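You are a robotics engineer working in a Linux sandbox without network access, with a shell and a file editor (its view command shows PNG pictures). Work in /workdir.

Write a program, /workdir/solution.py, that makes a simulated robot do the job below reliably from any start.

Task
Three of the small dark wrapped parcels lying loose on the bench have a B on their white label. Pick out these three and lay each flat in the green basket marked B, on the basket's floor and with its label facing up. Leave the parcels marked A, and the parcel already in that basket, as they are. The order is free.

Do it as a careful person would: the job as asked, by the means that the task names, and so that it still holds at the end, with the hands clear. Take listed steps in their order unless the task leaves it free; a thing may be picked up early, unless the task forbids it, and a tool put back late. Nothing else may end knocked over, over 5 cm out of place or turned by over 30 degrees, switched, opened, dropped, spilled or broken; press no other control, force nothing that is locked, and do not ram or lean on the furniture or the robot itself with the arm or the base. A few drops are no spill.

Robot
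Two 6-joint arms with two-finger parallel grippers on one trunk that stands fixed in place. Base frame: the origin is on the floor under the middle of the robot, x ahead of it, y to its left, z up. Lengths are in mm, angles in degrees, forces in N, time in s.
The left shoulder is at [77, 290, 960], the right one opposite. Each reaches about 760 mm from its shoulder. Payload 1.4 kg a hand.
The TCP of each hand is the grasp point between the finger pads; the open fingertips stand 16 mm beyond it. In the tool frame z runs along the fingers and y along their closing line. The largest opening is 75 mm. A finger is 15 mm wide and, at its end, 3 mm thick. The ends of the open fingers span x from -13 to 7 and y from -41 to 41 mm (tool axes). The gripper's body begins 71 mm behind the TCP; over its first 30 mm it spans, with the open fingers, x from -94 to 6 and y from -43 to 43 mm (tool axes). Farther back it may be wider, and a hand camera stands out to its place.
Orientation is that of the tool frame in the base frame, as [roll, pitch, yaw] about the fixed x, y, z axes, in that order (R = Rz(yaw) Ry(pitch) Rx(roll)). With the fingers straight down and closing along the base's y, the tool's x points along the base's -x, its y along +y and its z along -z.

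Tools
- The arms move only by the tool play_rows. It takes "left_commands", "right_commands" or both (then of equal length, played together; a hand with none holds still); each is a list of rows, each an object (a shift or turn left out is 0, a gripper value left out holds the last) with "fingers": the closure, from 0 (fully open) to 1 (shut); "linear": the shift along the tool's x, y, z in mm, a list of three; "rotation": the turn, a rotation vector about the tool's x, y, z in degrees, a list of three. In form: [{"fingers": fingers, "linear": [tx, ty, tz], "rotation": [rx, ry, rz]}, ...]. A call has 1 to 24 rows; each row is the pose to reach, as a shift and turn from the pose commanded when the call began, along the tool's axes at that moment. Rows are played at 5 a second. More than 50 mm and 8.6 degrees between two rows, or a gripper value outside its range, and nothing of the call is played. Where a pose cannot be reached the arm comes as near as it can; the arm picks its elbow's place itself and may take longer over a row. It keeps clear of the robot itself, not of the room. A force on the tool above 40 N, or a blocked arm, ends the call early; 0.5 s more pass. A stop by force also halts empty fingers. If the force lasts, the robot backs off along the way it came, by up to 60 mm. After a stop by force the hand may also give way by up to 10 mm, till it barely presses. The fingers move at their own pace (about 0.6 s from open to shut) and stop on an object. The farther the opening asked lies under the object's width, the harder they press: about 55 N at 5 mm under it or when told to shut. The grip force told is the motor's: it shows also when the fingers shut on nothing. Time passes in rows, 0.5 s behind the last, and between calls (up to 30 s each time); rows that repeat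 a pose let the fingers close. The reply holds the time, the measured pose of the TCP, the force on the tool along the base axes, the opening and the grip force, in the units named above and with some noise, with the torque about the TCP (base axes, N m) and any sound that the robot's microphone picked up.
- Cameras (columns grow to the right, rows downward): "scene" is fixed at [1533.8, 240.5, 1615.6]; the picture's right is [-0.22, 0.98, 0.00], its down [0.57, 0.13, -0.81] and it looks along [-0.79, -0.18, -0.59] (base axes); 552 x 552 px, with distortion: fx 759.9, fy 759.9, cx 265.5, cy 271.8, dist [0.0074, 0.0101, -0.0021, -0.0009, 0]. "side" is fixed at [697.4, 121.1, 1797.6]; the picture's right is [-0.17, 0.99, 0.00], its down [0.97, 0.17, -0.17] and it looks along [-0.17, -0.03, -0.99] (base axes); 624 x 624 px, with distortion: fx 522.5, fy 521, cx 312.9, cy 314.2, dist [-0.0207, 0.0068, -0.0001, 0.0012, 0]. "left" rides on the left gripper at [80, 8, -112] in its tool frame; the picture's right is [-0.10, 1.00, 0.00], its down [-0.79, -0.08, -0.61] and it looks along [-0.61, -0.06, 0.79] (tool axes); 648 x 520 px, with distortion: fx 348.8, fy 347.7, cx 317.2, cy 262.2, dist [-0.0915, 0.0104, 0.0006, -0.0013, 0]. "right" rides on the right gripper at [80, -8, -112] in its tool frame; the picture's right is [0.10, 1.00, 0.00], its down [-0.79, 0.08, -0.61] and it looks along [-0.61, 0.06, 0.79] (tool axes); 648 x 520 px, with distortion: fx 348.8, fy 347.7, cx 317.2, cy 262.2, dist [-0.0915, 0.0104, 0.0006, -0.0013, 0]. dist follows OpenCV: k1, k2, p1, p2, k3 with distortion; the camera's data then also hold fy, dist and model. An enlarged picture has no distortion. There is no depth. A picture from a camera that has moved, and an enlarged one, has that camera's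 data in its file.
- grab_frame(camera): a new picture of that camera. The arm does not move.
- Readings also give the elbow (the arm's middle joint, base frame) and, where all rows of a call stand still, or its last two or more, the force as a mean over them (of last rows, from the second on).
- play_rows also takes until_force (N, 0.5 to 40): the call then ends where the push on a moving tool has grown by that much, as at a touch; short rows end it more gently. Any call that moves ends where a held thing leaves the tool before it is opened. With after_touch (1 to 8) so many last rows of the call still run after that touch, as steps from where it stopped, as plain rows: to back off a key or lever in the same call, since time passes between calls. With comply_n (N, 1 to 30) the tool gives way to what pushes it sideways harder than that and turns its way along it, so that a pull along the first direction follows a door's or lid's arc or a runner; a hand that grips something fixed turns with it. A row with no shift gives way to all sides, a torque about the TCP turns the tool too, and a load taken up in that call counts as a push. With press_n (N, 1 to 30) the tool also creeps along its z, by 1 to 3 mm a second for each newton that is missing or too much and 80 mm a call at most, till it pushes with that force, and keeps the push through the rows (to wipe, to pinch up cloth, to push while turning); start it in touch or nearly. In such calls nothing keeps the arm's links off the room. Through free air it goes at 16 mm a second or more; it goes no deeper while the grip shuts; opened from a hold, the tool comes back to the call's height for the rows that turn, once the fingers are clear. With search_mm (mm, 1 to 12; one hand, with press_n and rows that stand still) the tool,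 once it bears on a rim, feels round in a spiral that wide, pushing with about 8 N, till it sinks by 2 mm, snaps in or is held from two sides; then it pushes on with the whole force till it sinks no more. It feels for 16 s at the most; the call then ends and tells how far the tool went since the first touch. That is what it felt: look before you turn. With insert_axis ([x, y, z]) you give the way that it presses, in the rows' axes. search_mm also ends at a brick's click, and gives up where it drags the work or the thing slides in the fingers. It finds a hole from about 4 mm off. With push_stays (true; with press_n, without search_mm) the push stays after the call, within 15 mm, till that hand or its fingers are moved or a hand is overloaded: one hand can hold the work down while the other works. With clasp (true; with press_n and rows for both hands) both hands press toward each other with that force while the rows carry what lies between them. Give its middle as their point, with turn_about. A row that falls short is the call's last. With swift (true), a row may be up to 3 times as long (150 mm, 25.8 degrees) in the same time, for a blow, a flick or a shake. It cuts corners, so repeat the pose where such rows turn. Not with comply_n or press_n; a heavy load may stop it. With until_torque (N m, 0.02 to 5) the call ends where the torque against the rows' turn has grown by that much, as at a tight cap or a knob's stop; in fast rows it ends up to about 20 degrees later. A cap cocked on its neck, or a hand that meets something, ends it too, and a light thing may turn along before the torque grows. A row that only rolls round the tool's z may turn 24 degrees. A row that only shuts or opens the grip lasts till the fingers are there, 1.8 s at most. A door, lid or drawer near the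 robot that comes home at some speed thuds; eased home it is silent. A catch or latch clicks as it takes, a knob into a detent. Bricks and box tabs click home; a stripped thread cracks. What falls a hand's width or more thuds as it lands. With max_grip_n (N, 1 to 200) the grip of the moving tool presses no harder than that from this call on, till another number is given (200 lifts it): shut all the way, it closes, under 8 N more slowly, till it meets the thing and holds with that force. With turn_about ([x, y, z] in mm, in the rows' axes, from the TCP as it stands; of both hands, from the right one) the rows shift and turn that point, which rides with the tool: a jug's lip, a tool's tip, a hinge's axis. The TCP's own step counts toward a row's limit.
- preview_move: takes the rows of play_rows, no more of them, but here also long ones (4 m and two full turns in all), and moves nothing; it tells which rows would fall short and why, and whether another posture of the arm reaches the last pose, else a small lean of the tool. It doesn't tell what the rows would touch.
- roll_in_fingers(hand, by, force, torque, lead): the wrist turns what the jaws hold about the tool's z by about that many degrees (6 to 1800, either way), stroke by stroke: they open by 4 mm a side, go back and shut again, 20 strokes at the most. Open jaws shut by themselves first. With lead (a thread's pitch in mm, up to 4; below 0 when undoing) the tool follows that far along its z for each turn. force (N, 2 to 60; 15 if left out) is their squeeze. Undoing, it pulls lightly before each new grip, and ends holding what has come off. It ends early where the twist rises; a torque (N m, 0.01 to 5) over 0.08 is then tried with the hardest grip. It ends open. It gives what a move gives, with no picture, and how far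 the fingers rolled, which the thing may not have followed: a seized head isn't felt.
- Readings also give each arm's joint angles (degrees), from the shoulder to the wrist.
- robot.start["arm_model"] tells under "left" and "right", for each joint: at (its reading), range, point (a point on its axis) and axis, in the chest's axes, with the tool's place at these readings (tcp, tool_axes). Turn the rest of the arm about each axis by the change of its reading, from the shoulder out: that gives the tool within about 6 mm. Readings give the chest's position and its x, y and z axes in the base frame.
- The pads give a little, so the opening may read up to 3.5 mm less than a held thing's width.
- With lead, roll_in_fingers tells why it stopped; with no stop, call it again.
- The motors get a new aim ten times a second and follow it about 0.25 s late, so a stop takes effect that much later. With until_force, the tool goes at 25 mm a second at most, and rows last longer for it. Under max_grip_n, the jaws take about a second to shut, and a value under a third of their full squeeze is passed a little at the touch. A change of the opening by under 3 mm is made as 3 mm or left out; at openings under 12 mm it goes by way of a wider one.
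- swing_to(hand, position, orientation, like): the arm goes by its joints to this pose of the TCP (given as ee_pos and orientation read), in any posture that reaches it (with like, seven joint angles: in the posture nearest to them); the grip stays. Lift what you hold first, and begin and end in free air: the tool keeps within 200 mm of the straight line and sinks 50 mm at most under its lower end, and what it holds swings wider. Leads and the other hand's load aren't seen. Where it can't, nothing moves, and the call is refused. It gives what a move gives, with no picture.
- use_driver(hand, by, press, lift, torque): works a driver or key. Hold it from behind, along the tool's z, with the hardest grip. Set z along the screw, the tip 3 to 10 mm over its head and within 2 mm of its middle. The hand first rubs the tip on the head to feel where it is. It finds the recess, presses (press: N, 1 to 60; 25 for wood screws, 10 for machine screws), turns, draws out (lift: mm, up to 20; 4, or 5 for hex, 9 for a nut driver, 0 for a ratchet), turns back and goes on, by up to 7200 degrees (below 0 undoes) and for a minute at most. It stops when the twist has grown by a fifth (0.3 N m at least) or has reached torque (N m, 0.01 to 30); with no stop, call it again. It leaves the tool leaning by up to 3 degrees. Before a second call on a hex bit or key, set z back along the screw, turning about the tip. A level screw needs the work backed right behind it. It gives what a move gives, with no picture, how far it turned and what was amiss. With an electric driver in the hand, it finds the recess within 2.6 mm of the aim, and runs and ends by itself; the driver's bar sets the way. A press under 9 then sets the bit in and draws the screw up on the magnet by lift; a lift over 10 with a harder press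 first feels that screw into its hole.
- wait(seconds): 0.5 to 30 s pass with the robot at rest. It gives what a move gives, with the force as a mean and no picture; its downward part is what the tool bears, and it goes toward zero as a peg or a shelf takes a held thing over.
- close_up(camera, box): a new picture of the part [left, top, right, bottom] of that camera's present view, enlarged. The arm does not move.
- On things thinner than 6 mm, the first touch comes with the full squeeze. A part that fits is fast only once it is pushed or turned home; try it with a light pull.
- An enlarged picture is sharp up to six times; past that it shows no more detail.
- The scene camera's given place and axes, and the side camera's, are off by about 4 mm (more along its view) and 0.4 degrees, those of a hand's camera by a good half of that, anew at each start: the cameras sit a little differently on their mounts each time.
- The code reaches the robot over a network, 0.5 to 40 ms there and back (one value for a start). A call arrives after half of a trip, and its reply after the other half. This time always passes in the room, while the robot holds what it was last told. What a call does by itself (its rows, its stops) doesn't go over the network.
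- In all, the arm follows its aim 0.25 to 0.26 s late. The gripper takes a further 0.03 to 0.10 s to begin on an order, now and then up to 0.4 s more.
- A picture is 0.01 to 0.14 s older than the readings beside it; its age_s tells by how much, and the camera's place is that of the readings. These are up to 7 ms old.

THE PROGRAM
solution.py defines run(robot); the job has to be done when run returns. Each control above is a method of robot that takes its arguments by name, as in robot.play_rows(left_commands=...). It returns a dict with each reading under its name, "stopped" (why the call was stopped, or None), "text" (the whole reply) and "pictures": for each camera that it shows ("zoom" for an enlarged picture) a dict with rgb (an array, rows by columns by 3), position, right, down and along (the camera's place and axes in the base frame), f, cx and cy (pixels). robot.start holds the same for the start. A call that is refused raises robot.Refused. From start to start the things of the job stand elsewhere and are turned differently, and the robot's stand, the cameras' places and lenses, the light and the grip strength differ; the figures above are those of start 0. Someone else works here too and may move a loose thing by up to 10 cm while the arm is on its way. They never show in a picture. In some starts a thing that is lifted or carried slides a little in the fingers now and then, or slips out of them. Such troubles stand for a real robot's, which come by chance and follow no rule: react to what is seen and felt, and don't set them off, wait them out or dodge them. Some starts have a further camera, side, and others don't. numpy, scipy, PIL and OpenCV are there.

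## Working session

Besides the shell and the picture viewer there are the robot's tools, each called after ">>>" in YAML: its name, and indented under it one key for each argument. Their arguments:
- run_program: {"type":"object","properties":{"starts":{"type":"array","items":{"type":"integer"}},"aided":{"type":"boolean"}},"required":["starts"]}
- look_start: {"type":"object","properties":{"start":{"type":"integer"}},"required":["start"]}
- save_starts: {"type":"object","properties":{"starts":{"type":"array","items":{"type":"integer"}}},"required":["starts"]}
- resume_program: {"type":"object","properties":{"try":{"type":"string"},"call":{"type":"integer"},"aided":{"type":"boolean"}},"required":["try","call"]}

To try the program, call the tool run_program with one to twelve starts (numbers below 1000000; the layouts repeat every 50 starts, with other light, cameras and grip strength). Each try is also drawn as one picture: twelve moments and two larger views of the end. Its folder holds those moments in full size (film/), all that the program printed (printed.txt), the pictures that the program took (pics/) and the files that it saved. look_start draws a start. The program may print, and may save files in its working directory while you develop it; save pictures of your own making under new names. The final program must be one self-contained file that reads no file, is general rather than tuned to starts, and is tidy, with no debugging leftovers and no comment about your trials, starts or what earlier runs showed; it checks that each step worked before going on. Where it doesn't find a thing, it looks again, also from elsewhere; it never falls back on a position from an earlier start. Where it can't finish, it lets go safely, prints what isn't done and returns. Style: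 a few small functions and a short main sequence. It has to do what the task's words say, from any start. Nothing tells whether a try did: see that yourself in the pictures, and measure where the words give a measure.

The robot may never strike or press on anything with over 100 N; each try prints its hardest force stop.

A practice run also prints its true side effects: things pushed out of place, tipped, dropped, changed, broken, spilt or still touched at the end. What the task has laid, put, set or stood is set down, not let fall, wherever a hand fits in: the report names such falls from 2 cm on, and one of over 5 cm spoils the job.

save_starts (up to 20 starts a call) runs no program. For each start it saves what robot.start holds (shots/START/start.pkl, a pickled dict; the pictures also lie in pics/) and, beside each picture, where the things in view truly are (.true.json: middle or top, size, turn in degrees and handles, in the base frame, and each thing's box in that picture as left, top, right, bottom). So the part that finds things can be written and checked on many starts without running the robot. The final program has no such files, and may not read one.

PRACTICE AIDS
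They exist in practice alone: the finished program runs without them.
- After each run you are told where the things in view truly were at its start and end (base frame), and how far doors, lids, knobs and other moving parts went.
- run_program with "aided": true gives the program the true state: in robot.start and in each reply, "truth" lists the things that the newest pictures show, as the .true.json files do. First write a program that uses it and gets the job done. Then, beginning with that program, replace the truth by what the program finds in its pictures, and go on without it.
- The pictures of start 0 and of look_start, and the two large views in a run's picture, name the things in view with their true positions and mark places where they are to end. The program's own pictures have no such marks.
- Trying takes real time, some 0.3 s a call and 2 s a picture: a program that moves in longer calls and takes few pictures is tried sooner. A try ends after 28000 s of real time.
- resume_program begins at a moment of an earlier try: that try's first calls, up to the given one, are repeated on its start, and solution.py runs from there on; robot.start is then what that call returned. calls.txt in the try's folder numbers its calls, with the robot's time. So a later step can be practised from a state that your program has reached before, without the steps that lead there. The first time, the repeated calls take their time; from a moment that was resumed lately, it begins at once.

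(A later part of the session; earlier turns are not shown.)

```bash
cd /workdir && head -90 runs/006_start1/log.txt | cut -c1-260
```

```text
   1     3      . r 13 [  63.7 -369.5  -15.5]  [249.3, -480.0, 1001.7] F [4.7, -1.4, 2.4] w 75.1 0.1  
   3     3 note <loose 109 [ 564.3 -230.9  790.4] y-127 t0> 
   4     3 note <loose 86 [541.2 245.8 782.5] y156 t0> <loose 78 [412.1 262.7 771.6] y165 t0> 
   5     3 note <loose 78 [ 555.2 -250.6  770.6] y-129 t12> 
   5     3 survey B[592.1 -23.2] <loose 86 [541.2 245.8 782.5] y156 t0> <loose 78 [412.1 262.7 771.6] y165 t0> <resident 131 [669.3   1.8 793.3] y88 t0> <loose 78 [ 555.2 -250.6  770.6] y-129 t12> others [(721, -345)] | 8 [407.0, 265.0, 762.0]y-14t0 ba[590.0, 
   6     8      . l 16 [-161.  -391.7   51.3]  [410.2, 87.7, 960.2] F [-3.0, 2.7, -1.2] w 75.1 0.0  
   7     8 look left d[-1.4  5.1 -6.2] err[ 0.5  1.2 -0.5  2.5 -0.4 -1.7  3.9 -2.1  0.9] agree (134, 194) 
   7     8 note <loose 86 [537.8 244.5 781.7] y-23 t0> 
   8    11      . l 7 [170.1 113.  -19.4]  [329.4, 267.4, 919.3] F [4.4, -1.6, 1.1] w 75.1 0.1  
   9    11 look left d[ 0.3 -1.6  1.1] err[ 0.6  1.1 -0.6  2.7 -0.1 -1.1  4.8 -3.9  1. ] agree (78, 130) 
   9    11 note <loose 86 [538.1 247.7 783. ] y156 t0> <loose 78 [410.8 265.3 772. ] y165 t0> 
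   9    11 plan_layout cost 2.5 grasp 0.6 [403.3 267.3 769.6] [-14.7  35.    0. ] open 70.0 slot [-13.4 -40.5 -57.2  35.6   3.6] [4s]
  10    16      . l 3 0.1  [329.3, 267.6, 919.2] F [3.1, -1.1, 0.9] w 71.0 0.0  
  11    17      . l 5 [-76.6  10.9   2.1]  [405.6, 268.1, 927.5] F [4.1, -1.2, 0.7] w 71.0 0.1  
  12    18      . l 1 [-0.2 -0.4  1.3]  [406.8, 268.2, 927.9] F [0.8, -0.7, 1.2] w 71.0 0.0  
  13    20      . l 8 [22.6 -1.6 28.7] 10 [408.1, 267.4, 894.8] F [0.9, 0.2, 3.0] w 71.0 0.0  
  14    21      . l 1 [ 3.2 -0.5  1.8] 10 [406.4, 266.7, 889.9] F [3.1, 0.9, 1.3] w 71.0 0.1  
  15    23      . l 7 [20.6  0.1 26.8] 10 [407.2, 267.9, 857.9] F [0.4, 0.1, 1.7] w 71.0 0.1  
  16    25      . l 8 [22.5 -1.2 29.3] 10 [407.3, 267.6, 820.3] F [1.0, 0.0, 4.1] w 71.0 0.0  
  17    25 look left d[-2.1  1.4  1.5] err[ 0.6  1.3 -0.3  2.4 -0.1 -1.   3.8 -2.6  4.2] agree (61, 78) 
  17    25 note <loose 86 [410.  266.8 773.5] y-15 t0> 
  18    26      . l 2 [ 8.2  0.  12.9]  [409.1, 267.1, 804.5] F [0.0, 0.2, 3.0] w 71.0 0.1  
  19    28      . l 6 [16.8 -0.1 21.5] 8 [409.3, 267.5, 777.6] F [1.5, -0.5, 1.9] w 71.0 0.1  
  20    31      . l 3 1.0  [408.9, 268.2, 777.1] F [-1.5, -0.5, 0.4] w 42.4 18.2  
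  21    33      . l 8 [ -90.     2.6 -117.9]  [403.0, 268.0, 915.8] F [0.4, 0.6, -2.7] w 42.4 17.6  
  22    33      . l 1 [-8.3  1.5 -5.8]  [405.6, 267.8, 924.2] F [2.7, 1.2, -1.8] w 42.4 17.9  
  22    33 pick 8 [403.0, 269.0, 908.0]y-14t0 ba[590.0, -20.0, 800.0]y-90t0 9 [539.0, 249.0, 767.0]y-24t0 11[561.0, -227.0, 771.0]y53t0 [23s]
  23    36      . l 12 [-201.5 -281.8  140.3]  [570.4, -65.9, 945.1] F [1.8, -1.4, 1.4] w 42.4 17.9  
  24    36 look left d[0. 0. 0.] err[ 0.6  1.3 -0.3  2.4 -0.1 -1.   3.8 -2.6  4.2] agree (83, 245) 
  24    36 check_hold was [-7.8  0.   2.5] -145 now [-7.8  0.   2.5] -145 UNSEEN 
  25    38      . l 1 [ 7.7 -8.7  8. ]  [565.8, -68.8, 934.2] F [3.9, -1.6, 2.0] w 42.4 18.1  
  26    38      . l 1 [ 0.4 -1.5  1.4]  [564.4, -70.2, 933.7] F [-2.4, 1.6, 0.5] w 42.4 18.0  
  27    39      . l 9 [31.1 -2.8 31.5] 10 [565.0, -69.1, 927.4] F [2.5, -1.2, 0.5] w 42.4 18.0 stopped in row 2 (left hand): the force on the tool changed by as much as was asked; the commanded pose now li 
  28    40      . l 8 [25.8 -2.8 27.8] 10 [564.4, -69.0, 923.6] F [-1.2, 1.3, -0.8] w 42.4 18.1 stopped in row 3 (left hand): the force on the tool changed by as much as was asked; the commanded pose now li 
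  29    41      . l 7 [22.8 -1.8 25.6] 10 [564.4, -68.8, 922.6] F [-0.8, 0.3, -0.7] w 42.4 17.6 stopped in row 2 (left hand): the force on the tool changed by as much as was asked; the commanded pose now li 
  30    42      . l 1 [-8.1  1.3 -6.1]  [564.4, -69.5, 927.7] F [-9.0, 5.8, -3.5] w 42.4 17.9  
  31    42 look left d[0. 0. 0.] err[ 0.6  1.3 -0.3  2.4 -0.1 -1.   3.8 -2.6  4.2] agree (82, 280) 
  31    42 check_hold was [-7.8  0.   2.5] -145 now [-7.8  0.   2.5] -145 UNSEEN 
  32    43      . l 1 [-4.1  1.  -2.9]  [565.8, -70.1, 928.8] F [4.2, -3.0, 0.0] w 42.4 18.1  
  33    44      . l 1 [-2.6 -0.1 -3.1]  [565.7, -69.2, 929.3] F [13.4, -8.5, 0.6] w 42.4 17.4  
  34    45      . l 1 [-2.8 -0.5 -2.2]  [564.9, -70.0, 933.4] F [7.4, -4.7, 1.3] w 42.4 17.6  
  35    46      . l 9 [30.9 -3.2 31.2] 10 [565.9, -68.7, 927.1] F [-0.8, 1.2, 0.2] w 42.4 17.8 stopped in row 5 (left hand): the force on the tool changed by as much as was asked; the commanded pose now li 
  36    47      . l 8 [25.8 -3.8 27.2] 10 [564.9, -68.7, 925.3] F [2.1, -1.3, -0.1] w 42.4 17.9 stopped in row 3 (left hand): the force on the tool changed by as much as was asked; the commanded pose now li 
  37    48      . l 1 [-6.2  0.4 -4.3]  [566.2, -70.0, 934.5] F [5.1, -3.6, 2.2] w 42.4 18.0  
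  38    48 look left d[0. 0. 0.] err[ 0.6  1.3 -0.3  2.4 -0.1 -1.   3.8 -2.6  4.2] agree (83, 246) 
  38    48 check_hold was [-7.8  0.   2.5] -145 now [-7.8  0.   2.5] -145 UNSEEN 
  39    49      . l 1 [ 1.5 -1.3  0.7]  [565.2, -70.2, 929.8] F [3.6, -1.2, 1.3] w 42.4 17.5  
  40    50      . l 1 [-2.   0.4 -2.2]  [564.1, -69.2, 926.6] F [3.4, -2.7, 0.6] w 42.4 17.9  
  41    51      . l 1 [-5.2  1.2 -3.3]  [564.6, -69.4, 926.6] F [-1.9, 3.5, -0.9] w 42.4 18.1  
  42    52      . l 8 [25.3 -2.2 27.3] 10 [564.6, -67.4, 922.1] F [0.5, -0.4, -1.1] w 42.4 17.9 stopped in row 2 (left hand): the force on the tool changed by as much as was asked; the commanded pose now li 
  43    53      . l 7 [20.7 -2.6 25.4] 10 [564.3, -67.5, 921.1] F [-5.7, 3.4, -1.6] w 42.4 17.7 stopped in row 3 (left hand): the force on the tool changed by as much as was asked; the commanded pose now li 
  43    53 !! place the parcel does not get down to the floor of the basket 8 [566.0, -57.0, 899.0]y-58t9 ba[590.0, -20.0, 800.0]y-90t0 9 [539.0, 249.0, 767.0]y-24t0 11[561.0, -227.0, 771.0]y53t0 8 [842.0, -234.0, 761.0]y-56t0 11[738.0, -375.0, 779.0]y-143t18 
  43    53 !! handle_next the parcel does not get down to the floor of the basket 8 [566.0, -57.0, 899.0]y-58t9 ba[590.0, -20.0, 800.0]y-90t0 9 [539.0, 249.0, 767.0]y-24t0 11[561.0, -227.0, 771.0]y53t0 8 [842.0, -234.0, 761.0]y-56t0 11[738.0, -375.0, 779.0]y-1
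  44    58      . l 24 [ 380.1   81.5 -478.5]  [303.0, 482.3, 998.9] F [5.9, 2.1, 3.1] w 42.4 17.5  
  45    59      . l 2 [ 37.6  19.8 -10.5]  [259.6, 486.6, 1000.1] F [3.8, 1.7, 1.2] w 42.4 18.1  
  47    59 note <loose 109 [ 564.1 -230.9  790.5] y-127 t0> 
  48    59 note <loose 86 [541.  245.8 782.6] y156 t0> 
  49    59 note <loose 109 [ 564.2 -230.7  790.8] y-127 t0> 
  51    59 note <loose 109 [ 564.5 -230.9  788.2] y-127 t0> 
  52    59 note <loose 86 [540.3 243.2 784.5] y-24 t0> 
  53    59 note <loose 109 [ 564.5 -230.9  788.2] y-127 t0> 
  54    66      . l 20 [  10.  -508.8   25.1]  [493.3, 37.3, 967.9] F [-6.8, 5.2, -3.5] w 42.4 18.2  
  55    66 look left d[ 0.4 -0.7 -0.3] err[ 0.7  1.2 -0.1  2.2 -0.3 -1.2  3.9 -3.9  4.5] agree (176, 270) 
  55    66 note  
  56    70      . l 20 [ 379.6  253.8 -229. ]  [255.7, 486.0, 997.1] F [4.8, 2.2, 2.1] w 42.4 17.7  
  57    74      . r 15 [ 50.8 390.1  31.6]  [402.7, -121.4, 960.9] F [-6.3, -4.3, -2.4] w 75.1 0.1  
  58    74 look right d[-1.4  4.9 10.2] err[ 1.2 -2.2  0.9 -2.8  0.3 -4.5 -6.2 -2.5 -1.2] agree (151, 176) 
  58    74 note <loose 109 [ 562.5 -230.6  791.3] y53 t0> 
  59    76      . r 3 [-83.9  -8.3  40. ]  [488.4, -83.5, 948.2] F [0.9, 1.1, 1.2] w 75.1 0.2  
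  60    76 look right d[-0.7 -1.1 -4.3] err[  1.1  -1.7   1.   -3.5   0.5  -5.1 -10.4  -2.5  -1.8] agree (141, 207) 
  60    76 note  
  61    80      . r 18 [ 308.9 -266.1 -203.8]  [255.3, -470.3, 995.4] F [4.6, -2.6, 1.9] w 75.1 0.1  
  62    82      . l 9 [   7.1 -256.8   29.7]  [371.0, 262.4, 963.3] F [-4.1, 0.9, -2.8] w 42.4 17.6  
  63    82 look left d[ 0.4 -1.   1.2] err[ 0.8  1.3 -0.4  2.3 -0.1 -1.1  3.3 -4.8  4.7] agree (81, 120) 
  63    82 note  
  64    85      . l 9 [136.2 203.9 -75.3]  [258.6, 487.3, 997.4] F [3.4, 2.5, 2.3] w 42.4 17.8  
  65    87      . r 8 [ 16.4 210.8  42.8]  [367.7, -293.8, 959.3] F [1.6, -0.4, 2.1] w 75.1 0.1  
  66    87 look right d[ 0.3 -0.6  3. ] err[  0.5  -1.3   0.2  -3.7  -0.3  -5.5 -14.8  -2.1  -0.8] agree (88, 100) 
  66    87 note <loose 109 [ 563.3 -229.2  790.6] y53 t0> 
  67    89      . r 7 [  88.5 -180.8  -63.4]  [253.6, -465.5, 993.1] F [0.1, 1.4, -2.3] w 75.1 0.0  
  68    93      . l 14 [-140.9 -346.7   60.3]  [551.8, 254.0, 969.6] F [-4.6, 1.3, -1.6] w 42.4 17.2  
  69    93 look left d[-0.1 -2.   0.9] err[ 0.6  1.1 -0.1  2.3 -0.  -1.3  4.4 -4.8  5.1] agree (103, 191) 
  69    93 note  
  70    96      . l 14 [ 276.6  197.8 -173.2]  [257.4, 487.7, 997.2] F [3.1, 2.5, 1.8] w 42.4 17.7  
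  71    99      . r 12 [-132.6  316.1   58.1]  [549.5, -293.5, 958.3] F [-7.3, -1.5, -1.7] w 75.1 0.1  
  72    99 look right d[-1.  -3.2 -2.5] err[  0.1  -0.8  -0.1  -3.6  -0.5  -5.7 -16.4  -2.1  -0.9] agree (91, 191) 
  72    99 note  
  73   103      . r 12 [ 236.4 -194.  -154.6]  [262.7, -465.2, 992.6] F [2.0, 0.6, -0.7] w 75.1 0.1  
  74   107      . l 18 [  83.6 -460.5    3.5]  [402.1, 46.0, 966.5] F [-6.1, 5.1, -2.9] w 42.4 17.6  
  75   107 look left d[ 1.2  3.2 -1.8] err[ 0.6  0.8  0.4  2.4 -0.4 -1.4  7.  -4.2  4.7] agree (172, 244) 
```

View /workdir/runs/006_start1/film.png

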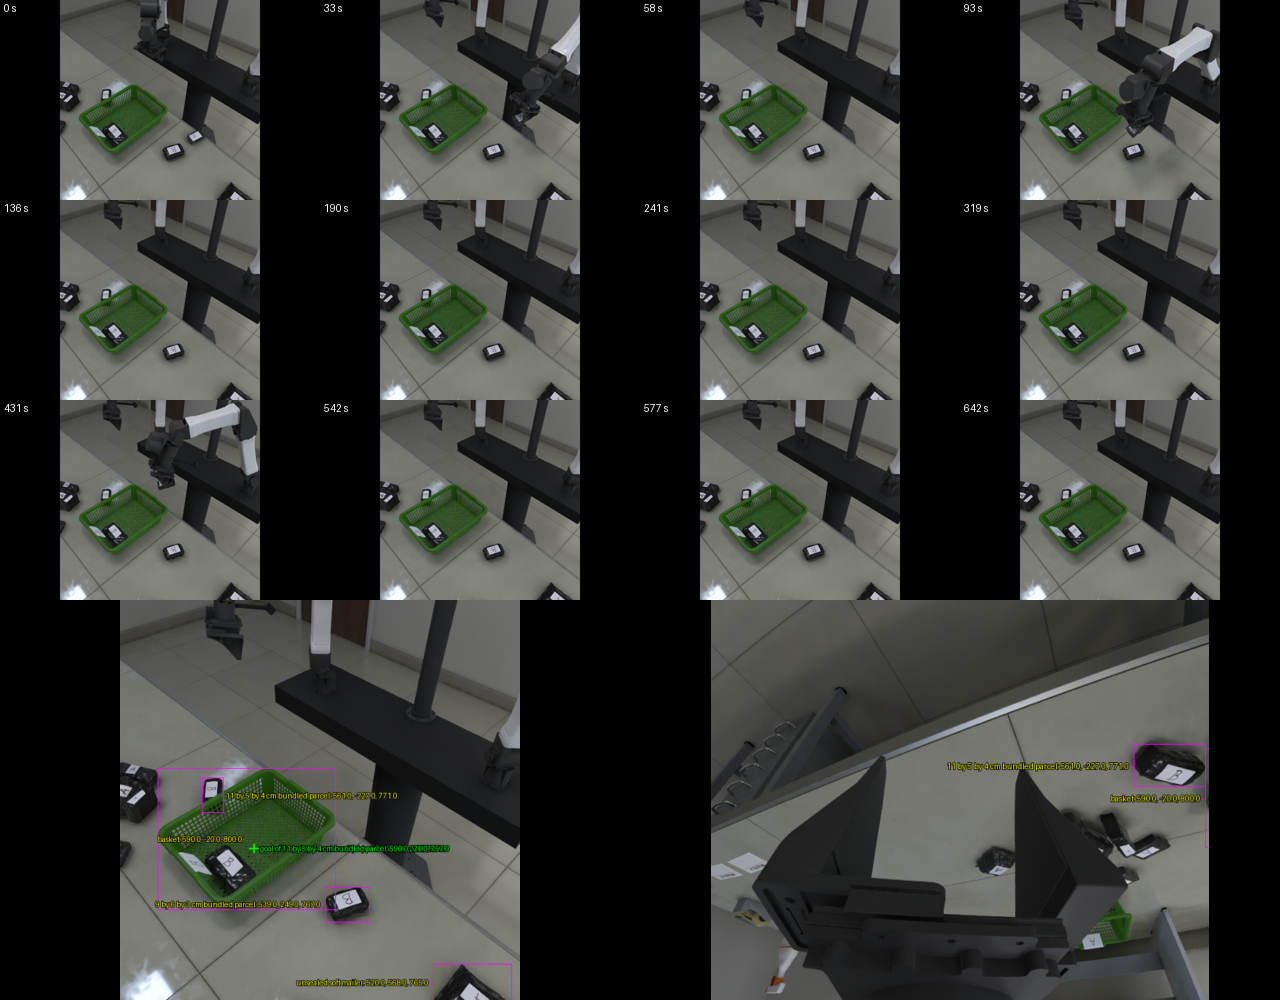

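```bash
cd /workdir && cat src/a_geometry.py && cat src/b_vision.py
```

```text
"""Lay the three loose parcels marked B flat, label up, into the green basket marked B.

Lengths are in mm and angles in degrees, in the robot's base frame. A pose is a point and a
rotation matrix; the geometry takes whole arrays of poses at once.
"""
from dataclasses import dataclass, replace
from itertools import combinations, product

import cv2
import numpy as np
from scipy.ndimage import map_coordinates
from scipy.optimize import least_squares
from scipy.spatial.transform import Rotation

WANTED = 3                      # parcels to be put into the basket
BENCH, FLOOR, RIM = 750, 754, 847   # heights of the bench, the basket's floor and its rim
CARRY = 920                     # height of the TCP from which all it holds clears the rim
GRIP_FORCE = 22                 # N, gentle enough for a light carton
OPENING = 75                    # the fingers' widest
RELEASE = 10                    # how much wider than a parcel they open to let it go
TIGHT = 4                       # a grip that costs more is not tried
SLIDE_PRESS = 8
ROUNDS = 10
LEANS = range(-15, 41, 5)       # of the fingers on a parcel

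# Parcel formats: length, width and height, and the label's length and width.
LOOSE_FORMATS = [((78, 44, 23), (52.5, 33.2)), ((86, 57, 33), (52, 34.3)), ((109, 50, 42), (60.8, 31.1))]
RESIDENT_FORMAT = ((131, 71, 48), (66, 35))     # the parcel that lies in the basket already
# Level sections of the basket's outside: height, half length, half width, corner radius.
SECTIONS = np.vstack([np.linspace((750.5, 143.3, 105.1, 18), (830, 157.9, 119.5, 18), 12),
                      [(830.5, 170.5, 134.5, 32.5), (838.7, 169.1, 133.1, 31.1),
                       (843.5, 165.1, 129.1, 27.1), (845, 170, 46, 3), (850, 165, 46, 3)]])

SHOULDER = {'left': np.array([60., 300, 960]), 'right': np.array([60., -300, 960])}
UPPER_ARM, FOREARM, WRIST, SHOULDER_OFFSET = 264, 252.3, 74, 20
TCP_FROM_WRIST = np.array([44.3, 0, 166.3])
JOINT_RANGE = np.array([(-110, -25, 14, -86, -80, -114), (110, 115, 145, 86, 80, 114)])
PAD = np.array([-6., 0, 5])     # middle of the grip in the tool frame
UP = np.array([0., 0, 1])


class Setback(Exception):
    """A step did not work; the hand is safe and the bench has to be looked at again."""


# ---------------------------------------------------------------- geometry

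def unit(vectors):
    return vectors / (np.linalg.norm(vectors, axis=-1, keepdims=True) + 1e-12)


def inverse(R):
    return np.swapaxes(R, -1, -2)


def apply(R, vectors):
    return (R @ np.asarray(vectors, float)[..., None])[..., 0]


def spin(axis, angle):
    """Rotation about the x, y or z axis (0, 1, 2)."""
    i, j = (axis + 1) % 3, (axis + 2) % 3
    R = np.zeros(np.shape(angle) + (3, 3))
    R[..., axis, axis] = 1
    R[..., i, i] = R[..., j, j] = np.cos(np.radians(angle))
    R[..., j, i] = np.sin(np.radians(angle))
    R[..., i, j] = -R[..., j, i]
    return R


def turn(vector):
    return Rotation.from_rotvec(vector, degrees=True).as_matrix()


def turn_vector(R):
    return Rotation.from_matrix(R).as_rotvec(degrees=True)


def bearing(vectors):
    return np.degrees(np.arctan2(vectors[..., 1], vectors[..., 0]))


def tool(yaw, lean=0, roll=0):
    """Fingers down, then leant forward along yaw and rolled to the left of it."""
    return spin(2, yaw) @ spin(0, roll) @ spin(1, 180 - lean)


def between(start, end, fraction):
    """The pose at that fraction of the straight way from one pose to another."""
    return (start[0] + fraction * (end[0] - start[0]),
            turn(fraction * turn_vector(end[1] @ inverse(start[1]))) @ start[1])


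def chain(corners, step):
    """Points about a step apart along a line through the corners."""
    corners = np.array(corners, float)
    return np.vstack([np.linspace(a, b, int(np.linalg.norm(b - a) / step) + 1, endpoint=False)
                      for a, b in zip(corners, corners[1:])] + [corners[-1:]])


def corner_gap(a, b):
    """Signed distance from the region a < 0 and b < 0."""
    return np.sqrt(np.maximum(a, 0) ** 2 + np.maximum(b, 0) ** 2) + np.minimum(np.maximum(a, b), 0)


def rounded_gap(points, half_length, half_width, radius):
    """Signed distance, seen from above, from a rectangle with round corners."""
    return corner_gap(np.abs(points[..., 0]) - half_length + radius,
                      np.abs(points[..., 1]) - half_width + radius) - radius


@dataclass(eq=False)
class Basket:
    p: np.ndarray               # its middle, at height 0
    R: np.ndarray

    def gap(self, points):
        """Signed distance of points from its walls."""
        local = (points - self.p) @ self.R
        inside = np.minimum(local[..., 2] - FLOOR, 85) / 6 - rounded_gap(local, 140, 103.5, 16)
        outside = rounded_gap(local, 171, 134.5, 32)
        return corner_gap(np.maximum(inside, outside), local[..., 2] - RIM)

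    def holds(self, point):
        return rounded_gap((point - self.p) @ self.R, 155, 119, 25) < 0


@dataclass(eq=False)
class Parcel:
    p: np.ndarray               # middle of its top, with the label
    R: np.ndarray               # x along it, z out of the label
    size: tuple
    label: tuple = None
    state: str = 'loose'        # then 'released' and 'settled'; or 'resident' or 'other'

    def gap(self, points):
        local = (points - self.p[..., None, :]) @ self.R
        return corner_gap(rounded_gap(local, self.size[0] / 2, self.size[1] / 2, 6), local[..., 2])

    def outline(self):
        """The corners of its top, and points round and along its bottom."""
        length, width, height = self.size
        top = np.array([(1, 1, 0), (-1, 1, 0), (-1, -1, 0), (1, -1, 0), (1, 1, 0)])
        top = top * (length / 2 - 1, width / 2 - 1, 0)
        bottom = np.vstack([chain(top, 30)[1:], np.outer((-0.25, 0, 0.25), (length, 0, 0))])
        points = np.vstack([top[:4], bottom - height * UP])
        return self.p[..., None, :] + points @ inverse(self.R)

    def tilt(self):
        return np.degrees(np.arccos(min(self.R[2, 2], 1)))

    def carried(self, p, R):
        """This parcel, given in the tool frame, when the tool is at the pose."""
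        return replace(self, p=p + apply(R, self.p), R=R @ self.R)


def pose_of(side, joints):
    """The tool's pose for six joint angles; the elbow is straight at 0."""
    swing, shoulder, elbow, wrist, roll, twist = np.moveaxis(joints, -1, 0)
    arm = SHOULDER_OFFSET * np.array([1., 0, 0])
    pitch = 0
    for joint, length in ((shoulder, UPPER_ARM), (elbow, FOREARM), (wrist, WRIST)):
        pitch = pitch + joint
        arm = arm + length * spin(1, pitch)[..., 2]
    R = spin(2, swing) @ spin(1, pitch) @ spin(0, roll) @ spin(2, twist)
    return SHOULDER[side] + apply(spin(2, swing), arm) + R @ TCP_FROM_WRIST, R


def joints_of(side, p, R):
    """The joint angles for a pose; the elbow's comes out below 0 where it is out of reach."""
    wrist = p - R @ TCP_FROM_WRIST - SHOULDER[side]
    M = spin(2, -bearing(wrist)) @ R
    pitch = np.arctan2(M[..., 0, 2], M[..., 2, 2]) % (2 * np.pi)
    out = np.hypot(wrist[..., 0], wrist[..., 1]) - SHOULDER_OFFSET - WRIST * np.sin(pitch)
    up = wrist[..., 2] - WRIST * np.cos(pitch)
    cosine = (out ** 2 + up ** 2 - UPPER_ARM ** 2 - FOREARM ** 2) / (2 * UPPER_ARM * FOREARM)
    elbow = np.arccos(np.clip(cosine, -1, 1)) - np.maximum(cosine - 1, 0)
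    shoulder = np.arctan2(out, up) - np.arctan2(FOREARM * np.sin(elbow),
                                                UPPER_ARM + FOREARM * np.cos(elbow))
    return np.degrees(np.stack([np.radians(bearing(wrist)), shoulder, elbow, pitch - shoulder - elbow,
                                -np.arcsin(M[..., 1, 2]), np.arctan2(M[..., 1, 0], M[..., 1, 1])], -1))


def hand_points(opening):
    """Points on the fingers, body and camera in the tool frame, and the radius round each."""
    finger = np.vstack([chain([(-12, 3, 16), (-62, 23, -42), (-93, 27, -54), (5, 27, -54), (5, 3, 16)], 17),
                        [(5, 27, -66), (5, 0, 16), (-12, 0, 16), (5, 0, -4), (-26, 0, -4)]])
    body = chain([(-94, 14, -72), (-94, 43, -72), (6, 43, -72), (6, 14, -72)], 30)
    half = np.vstack([finger, body]) + np.multiply.outer(
        np.asarray(opening) / 2, [(0, 1, 0)] * len(finger) + [(0, 0, 0)] * len(body))
    camera = np.linspace((6, 0, -119), (86, 0, -119), 6) + 0 * half[..., :1, :]
    points = np.concatenate([half, half * (1, -1, 1), camera], -2)
    return points, np.r_[np.zeros(2 * half.shape[-2]), 9, 9, 9, 9, 11, 17]


# ---------------------------------------------------------------- pictures

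class View:
    """A picture without its distortion, and the pose of its camera."""

    def __init__(self, picture):
        self.K = np.array([(picture['f'], 0, picture['cx']),
                           (0, picture.get('fy', picture['f']), picture['cy']), (0, 0, 1)])
        self.p = np.array(picture['position'], float)
        self.R = np.column_stack([picture['right'], picture['down'], picture['along']])
        rgb = picture['rgb']
        if 'dist' in picture:
            rgb = cv2.undistort(rgb, self.K, np.array(picture['dist'], float))
        self.grey = cv2.cvtColor(rgb, cv2.COLOR_RGB2GRAY).astype(np.float32)
        red, green, blue = cv2.split(cv2.GaussianBlur(rgb, (0, 0), 0.8).astype(np.float32))
        self.green = (green - np.maximum(red, blue)) / (green + 12)

    def project(self, points):
        seen = (points - self.p) @ self.R @ self.K.T
        return seen[..., :2] / np.maximum(seen[..., 2:], 1)

    def rays(self, pixels):
        """Directions of pixels in the camera's axes."""
        return np.insert(np.asarray(pixels, float), 2, 1, -1) @ np.linalg.inv(self.K).T

    def cast(self, pixels, point, normal=UP):
        """Where the pixels lie on a plane that faces the camera."""
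        rays = self.rays(pixels) @ self.R.T
        return self.p + rays * (((point - self.p) @ normal) / np.minimum(rays @ normal, -1e-3))[..., None]


def sample(image, pixels):
    return map_coordinates(image, [pixels[..., 1], pixels[..., 0]], order=1, mode='nearest')


def green_blobs(view):
    mask = cv2.morphologyEx(np.uint8(view.green > 0.13), cv2.MORPH_OPEN, np.ones((3, 3), np.uint8))
    contours, _ = cv2.findContours(mask, cv2.RETR_EXTERNAL, cv2.CHAIN_APPROX_NONE)
    return [contour[:, 0].astype(float) for contour in contours if cv2.contourArea(contour) > 400]


def green_edge(view, blobs):
    """Pixels where the blobs stand out against the bench, and the outward direction at each."""
    pixels = np.vstack([blob[::4] for blob in blobs])
    along = np.vstack([(np.roll(blob, -3, 0) - np.roll(blob, 3, 0))[::4] for blob in blobs])
    outward = unit(along[:, ::-1] * (-1, 1))
    lit = np.median(view.grey[view.green > 0.13])
    clear = ((pixels > 5).all(1) & (pixels + 6 < view.grey.shape[::-1]).all(1)
             & (sample(view.grey, pixels + 4 * outward) > 0.9 * lit)
             & (sample(view.green, pixels + 9 * outward) < 0.1))
    return pixels[clear], outward[clear]


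def fit_outline(view, edge, placed, mean, cov):
    """Refine an estimate so that the basket's outline falls on the green edge.

    placed(x) gives the camera's pose and the basket for the unknowns x. Returns their new mean
    and covariance, and how many edge pixels agree with them.
    """
    def gaps(x, pixels):
        p, R, basket = placed(x)
        rays = view.rays(pixels) @ R.T
        reach = (SECTIONS[:, 0] - p[2]) / np.minimum(rays[:, 2:], -0.02)
        points = (p - basket.p + rays[:, None] * reach[..., None]) @ basket.R
        return rounded_gap(points, *SECTIONS[:, 1:].T).min(1)

    def residuals(x):
        miss = gaps(x, pixels) / mm_per_pixel / tolerance
        return np.r_[0.3 * np.sign(miss) * np.sqrt(np.log1p(miss ** 2)), whiten @ (x - mean)]

    pixels, outward = edge
    whiten, x = np.linalg.inv(np.linalg.cholesky(cov)), mean
    for tolerance in (25, 10, 4, 1.5):
        least = np.linalg.norm(placed(x)[0] - placed(x)[2].p - RIM * UP) / view.K[0, 0] / 2
        mm_per_pixel = np.maximum(np.abs(gaps(x, pixels + outward) - gaps(x, pixels)), least)
        fit = least_squares(residuals, x, max_nfev=25)
        x = fit.x
    agree = np.sum(np.abs(gaps(x, pixels) / mm_per_pixel) < 2)
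    return x, np.linalg.inv(fit.jac.T @ fit.jac), agree


def find_basket(view, known=None):
    """The green basket nearest to the robot in a fixed camera's view, and that camera's error.

    Where the basket is known already, only the camera is corrected. Returns None on failure.
    """
    def placed(x):
        return view.p + x[3:6], turn(x[6:]) @ view.R, Basket(np.r_[x[:2], 0], spin(2, x[2]))

    def middle(blob):
        return view.cast((blob.min(0) + blob.max(0)) / 2, (BENCH + RIM) / 2 * UP)

    cov = np.diag(np.repeat([0.1 if known else 40, 7, 0.3], 3) ** 2)
    for blob in sorted(green_blobs(view), key=lambda blob: np.linalg.norm(middle(blob))):
        edge = green_edge(view, [blob])
        guesses = ([(*known.p[:2], bearing(known.R[:, 0]))] if known
                   else [(*middle(blob)[:2], yaw) for yaw in (0, 60, -60)])
        if len(edge[0]) > 60:
            x, _, agree = max((fit_outline(view, edge, placed, np.r_[guess, np.zeros(6)], cov)
                               for guess in guesses), key=lambda fit: fit[2])
            if agree > 0.5 * len(edge[0]):
                return placed(x)[2], x[3:]
    return None


def sharpen(grey, quad):
    """Move the sides of a bright quadrangle onto its edges; also tells how clear those are."""
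    middle = quad.mean(0)
    white = np.percentile(sample(grey, middle + np.linspace(0.2, 0.8, 6)[:, None, None] * (quad - middle)), 65)
    lines, clear = [], []
    for a, b in zip(quad, np.roll(quad, -1, 0)):
        outward = unit((b - a)[::-1] * (1, -1))
        outward *= np.sign(outward @ (a - middle))
        across = np.linspace(-1, 1, 25) * (2.5 + 0.03 * np.linalg.norm(b - a))
        side = np.linspace(a, b, 26)[2:-2]
        profiles = sample(grey, side[:, None] + across[:, None] * outward)
        step = (profiles[:, -8:].min(1) < 0.62 * white) & (profiles[:, :6].max(1) > 0.85 * white)
        if step.sum() < 5:
            return quad, 0
        drop = -np.diff(profiles)
        drop = np.maximum(drop - 0.5 * np.abs(drop.max(1, keepdims=True)), 1e-9)
        edge = side + (drop @ (across[1:] + across[:-1]) / 2 / drop.sum(1))[:, None] * outward
        dx, dy, x, y = cv2.fitLine(np.float32(edge[step]), cv2.DIST_HUBER, 0.4, 0.01, 0.01).ravel()
        lines.append(np.array([dy, -dx, dx * y - dy * x], float))
        clear.append(np.mean(step & (np.abs(edge @ lines[-1][:2] + lines[-1][2]) < across[-1] / 4)))
    corners = np.cross(np.roll(lines, 1, 0), lines)
    return corners[:, :2] / (corners[:, 2:] + 1e-12), (min(clear) + np.mean(clear)) / 2


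def find_labels(view):
    """The corners of all bright quadrangles that stand on something darker."""
    smooth, found = cv2.GaussianBlur(view.grey, (0, 0), 0.6), []
    for level in np.geomspace(55, 215, 14):
        for contour in cv2.findContours(np.uint8(smooth > level), cv2.RETR_LIST, cv2.CHAIN_APPROX_SIMPLE)[0]:
            hull = cv2.convexHull(contour)
            area = cv2.contourArea(hull)
            if len(hull) < 4 or not 200 < area < 0.2 * smooth.size or cv2.contourArea(contour) < 0.65 * area:
                continue
            quad = np.float32(cv2.approxPolyN(hull, 4).reshape(-1, 2))
            if len(quad) == 4 and area > 0.88 * cv2.contourArea(quad):
                quad, clear = sharpen(view.grey, quad.astype(float))
                quad, clear = sharpen(view.grey, quad) if clear > 0.3 else (quad, 0)
                if clear > 0.55:
                    found.append((clear, quad))
    labels = []
    for _, quad in sorted(found, key=lambda entry: -entry[0]):
        if all(cv2.pointPolygonTest(np.float32(other), quad.mean(0), False) < 0 for other in labels):
            labels.append(quad)
    return labels


def lay_out(view, quad, point, normal=UP):
    """A label's corners, counterclockwise from the start of a long side, in pixels and on a plane."""
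    corners = view.cast(quad, point, normal)
    sides = np.roll(corners, -1, 0) - corners
    order = np.arange(4) if np.cross(sides[0], sides[1]) @ normal > 0 else np.array([1, 0, 3, 2])
    if np.linalg.norm(sides[0] - sides[2]) < np.linalg.norm(sides[1] - sides[3]):
        order = np.roll(order, 1)
    return quad[order], corners[order]


def letter_templates(strokes, widths):
    """A letter's pen strokes, drawn in many sizes, widths and turns."""
    templates = []
    for size, width, quarter, slant in product((15, 18, 21, 24), widths, range(4), (-8, 0, 8)):
        shape = spin(2, 90 * quarter + slant)[:2, :2] * (size * width, size) * 4
        lines = [np.int32((np.array(stroke) / 10 - 0.5) @ shape.T + 72) for stroke in strokes]
        drawn = cv2.polylines(np.zeros((144, 144), np.float32), lines, False, 1, 3)
        templates.append(cv2.GaussianBlur(drawn, (0, 0), 4)[2::4, 2::4].copy())
    return templates


LETTERS = {'A': letter_templates([[(0, 10), (5, 0), (10, 10)], [(1, 6), (9, 6)]], (0.6, 0.75, 0.9)),
           'B': letter_templates([[(1, 0), (1, 10)], [(0, 0), (6, 0), (8.5, 1.5), (7.5, 3.5), (3.5, 4.7),
                                                      (8.5, 5.8), (10, 7.8), (7, 9.7), (0, 10)]], (0.45, 0.57, 0.7))}


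def read_letter(view, quad):
    """'A' or 'B' for a label's corners as lay_out orders them, or None."""
    warp = cv2.getPerspectiveTransform(np.float32(quad), np.float32([(-4, 68), (106, 68), (106, -4), (-4, -4)]))
    patch = cv2.warpPerspective(view.grey, warp, (102, 64))
    paper = cv2.morphologyEx(patch, cv2.MORPH_CLOSE, np.ones((11, 11), np.uint8))
    ink = cv2.resize(1 - patch / (paper + 1), None, fx=0.5, fy=0.5, interpolation=cv2.INTER_AREA)
    ink = cv2.GaussianBlur(np.pad(np.maximum(ink - np.median(ink), 0), 8), (0, 0), 0.8)
    match = {letter: max(cv2.matchTemplate(ink, template, cv2.TM_CCOEFF_NORMED).max() for template in templates)
             for letter, templates in LETTERS.items()}
    best = max(match, key=match.get)
    return best if match[best] > max(0.72, min(match.values()) + 0.05) else None


def fit_label(view, quad, size, label, point, normal=UP, height_doubt=4, tilt_doubt=6):
    """The parcel whose label has these corners and lies about in the given plane, and the misfit."""
    def parcel(x):
        return Parcel(corners.mean(0) + R @ x[:3], R @ turn(x[3:]), size, label)

    def residuals(x):
        found = parcel(x)
        miss = view.project(found.p + model @ found.R.T) - quad
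        return np.r_[miss.ravel() / 0.6, x[2] / height_doubt, x[3:5] / tilt_doubt]

    quad, corners = lay_out(view, quad, point, normal)
    along = unit(corners[1] + corners[2] - corners[0] - corners[3])
    R = np.column_stack([along, np.cross(normal, along), normal])
    model = np.array([(-1, -1, 0), (1, -1, 0), (1, 1, 0), (-1, 1, 0)]) * (*label, 0) / 2
    fit = least_squares(residuals, np.zeros(6), max_nfev=30)
    return parcel(fit.x), np.sqrt(2 * fit.cost)


def wrapper(view, quad):
    """1 where the picture is as dark as a wrapper beside this label, 0 where green, else -1."""
    white = np.median(sample(view.grey, np.linspace(quad, quad.mean(0), 5)[1:3]))
    return np.where(view.green > 0.13, 0, np.where(view.grey < 0.36 * white, 1, -1))


def identify(view, quad, formats, support):
    """The parcel with this label, in the format that best fits the label and the dark shape round it."""
    def score(parcel, misfit):
        mask = np.zeros(dark.shape, np.uint8)
        body = replace(parcel, size=np.subtract(parcel.size, (3, 3, 2))).outline()
        cv2.fillConvexPoly(mask, cv2.convexHull(np.int32(view.project(body).round())), 1)
        cv2.fillConvexPoly(mask, np.int32(quad.round()), 0)
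        mm_per_pixel = (parcel.p - view.p) @ view.R[:, 2] / view.K[0, 0]
        return dark[mask > 0].sum() * mm_per_pixel ** 2 - 120 * misfit

    dark = wrapper(view, quad)
    fits = [fit_label(view, quad, size, label, (support + size[2] - 1) * UP) for size, label in formats]
    return max(fits, key=lambda fit: score(*fit))[0]


def labels_on_wrappers(view):
    """Each label of a likely size that has something dark round it, and its corners in the room."""
    for quad in find_labels(view):
        quad, corners = lay_out(view, quad, (BENCH + 35) * UP)
        sides = np.linalg.norm(corners - np.roll(corners, 1, 0), axis=1)
        if sides.min() > 20 and sides.max() < 95:
            wider = corners + 4 * unit(corners - corners.mean(0))
            ring = view.project(chain([*wider, wider[0]], 5))
            if np.mean(sample(wrapper(view, quad).astype(float), ring) > 0) > 0.45:
                yield quad, corners
```

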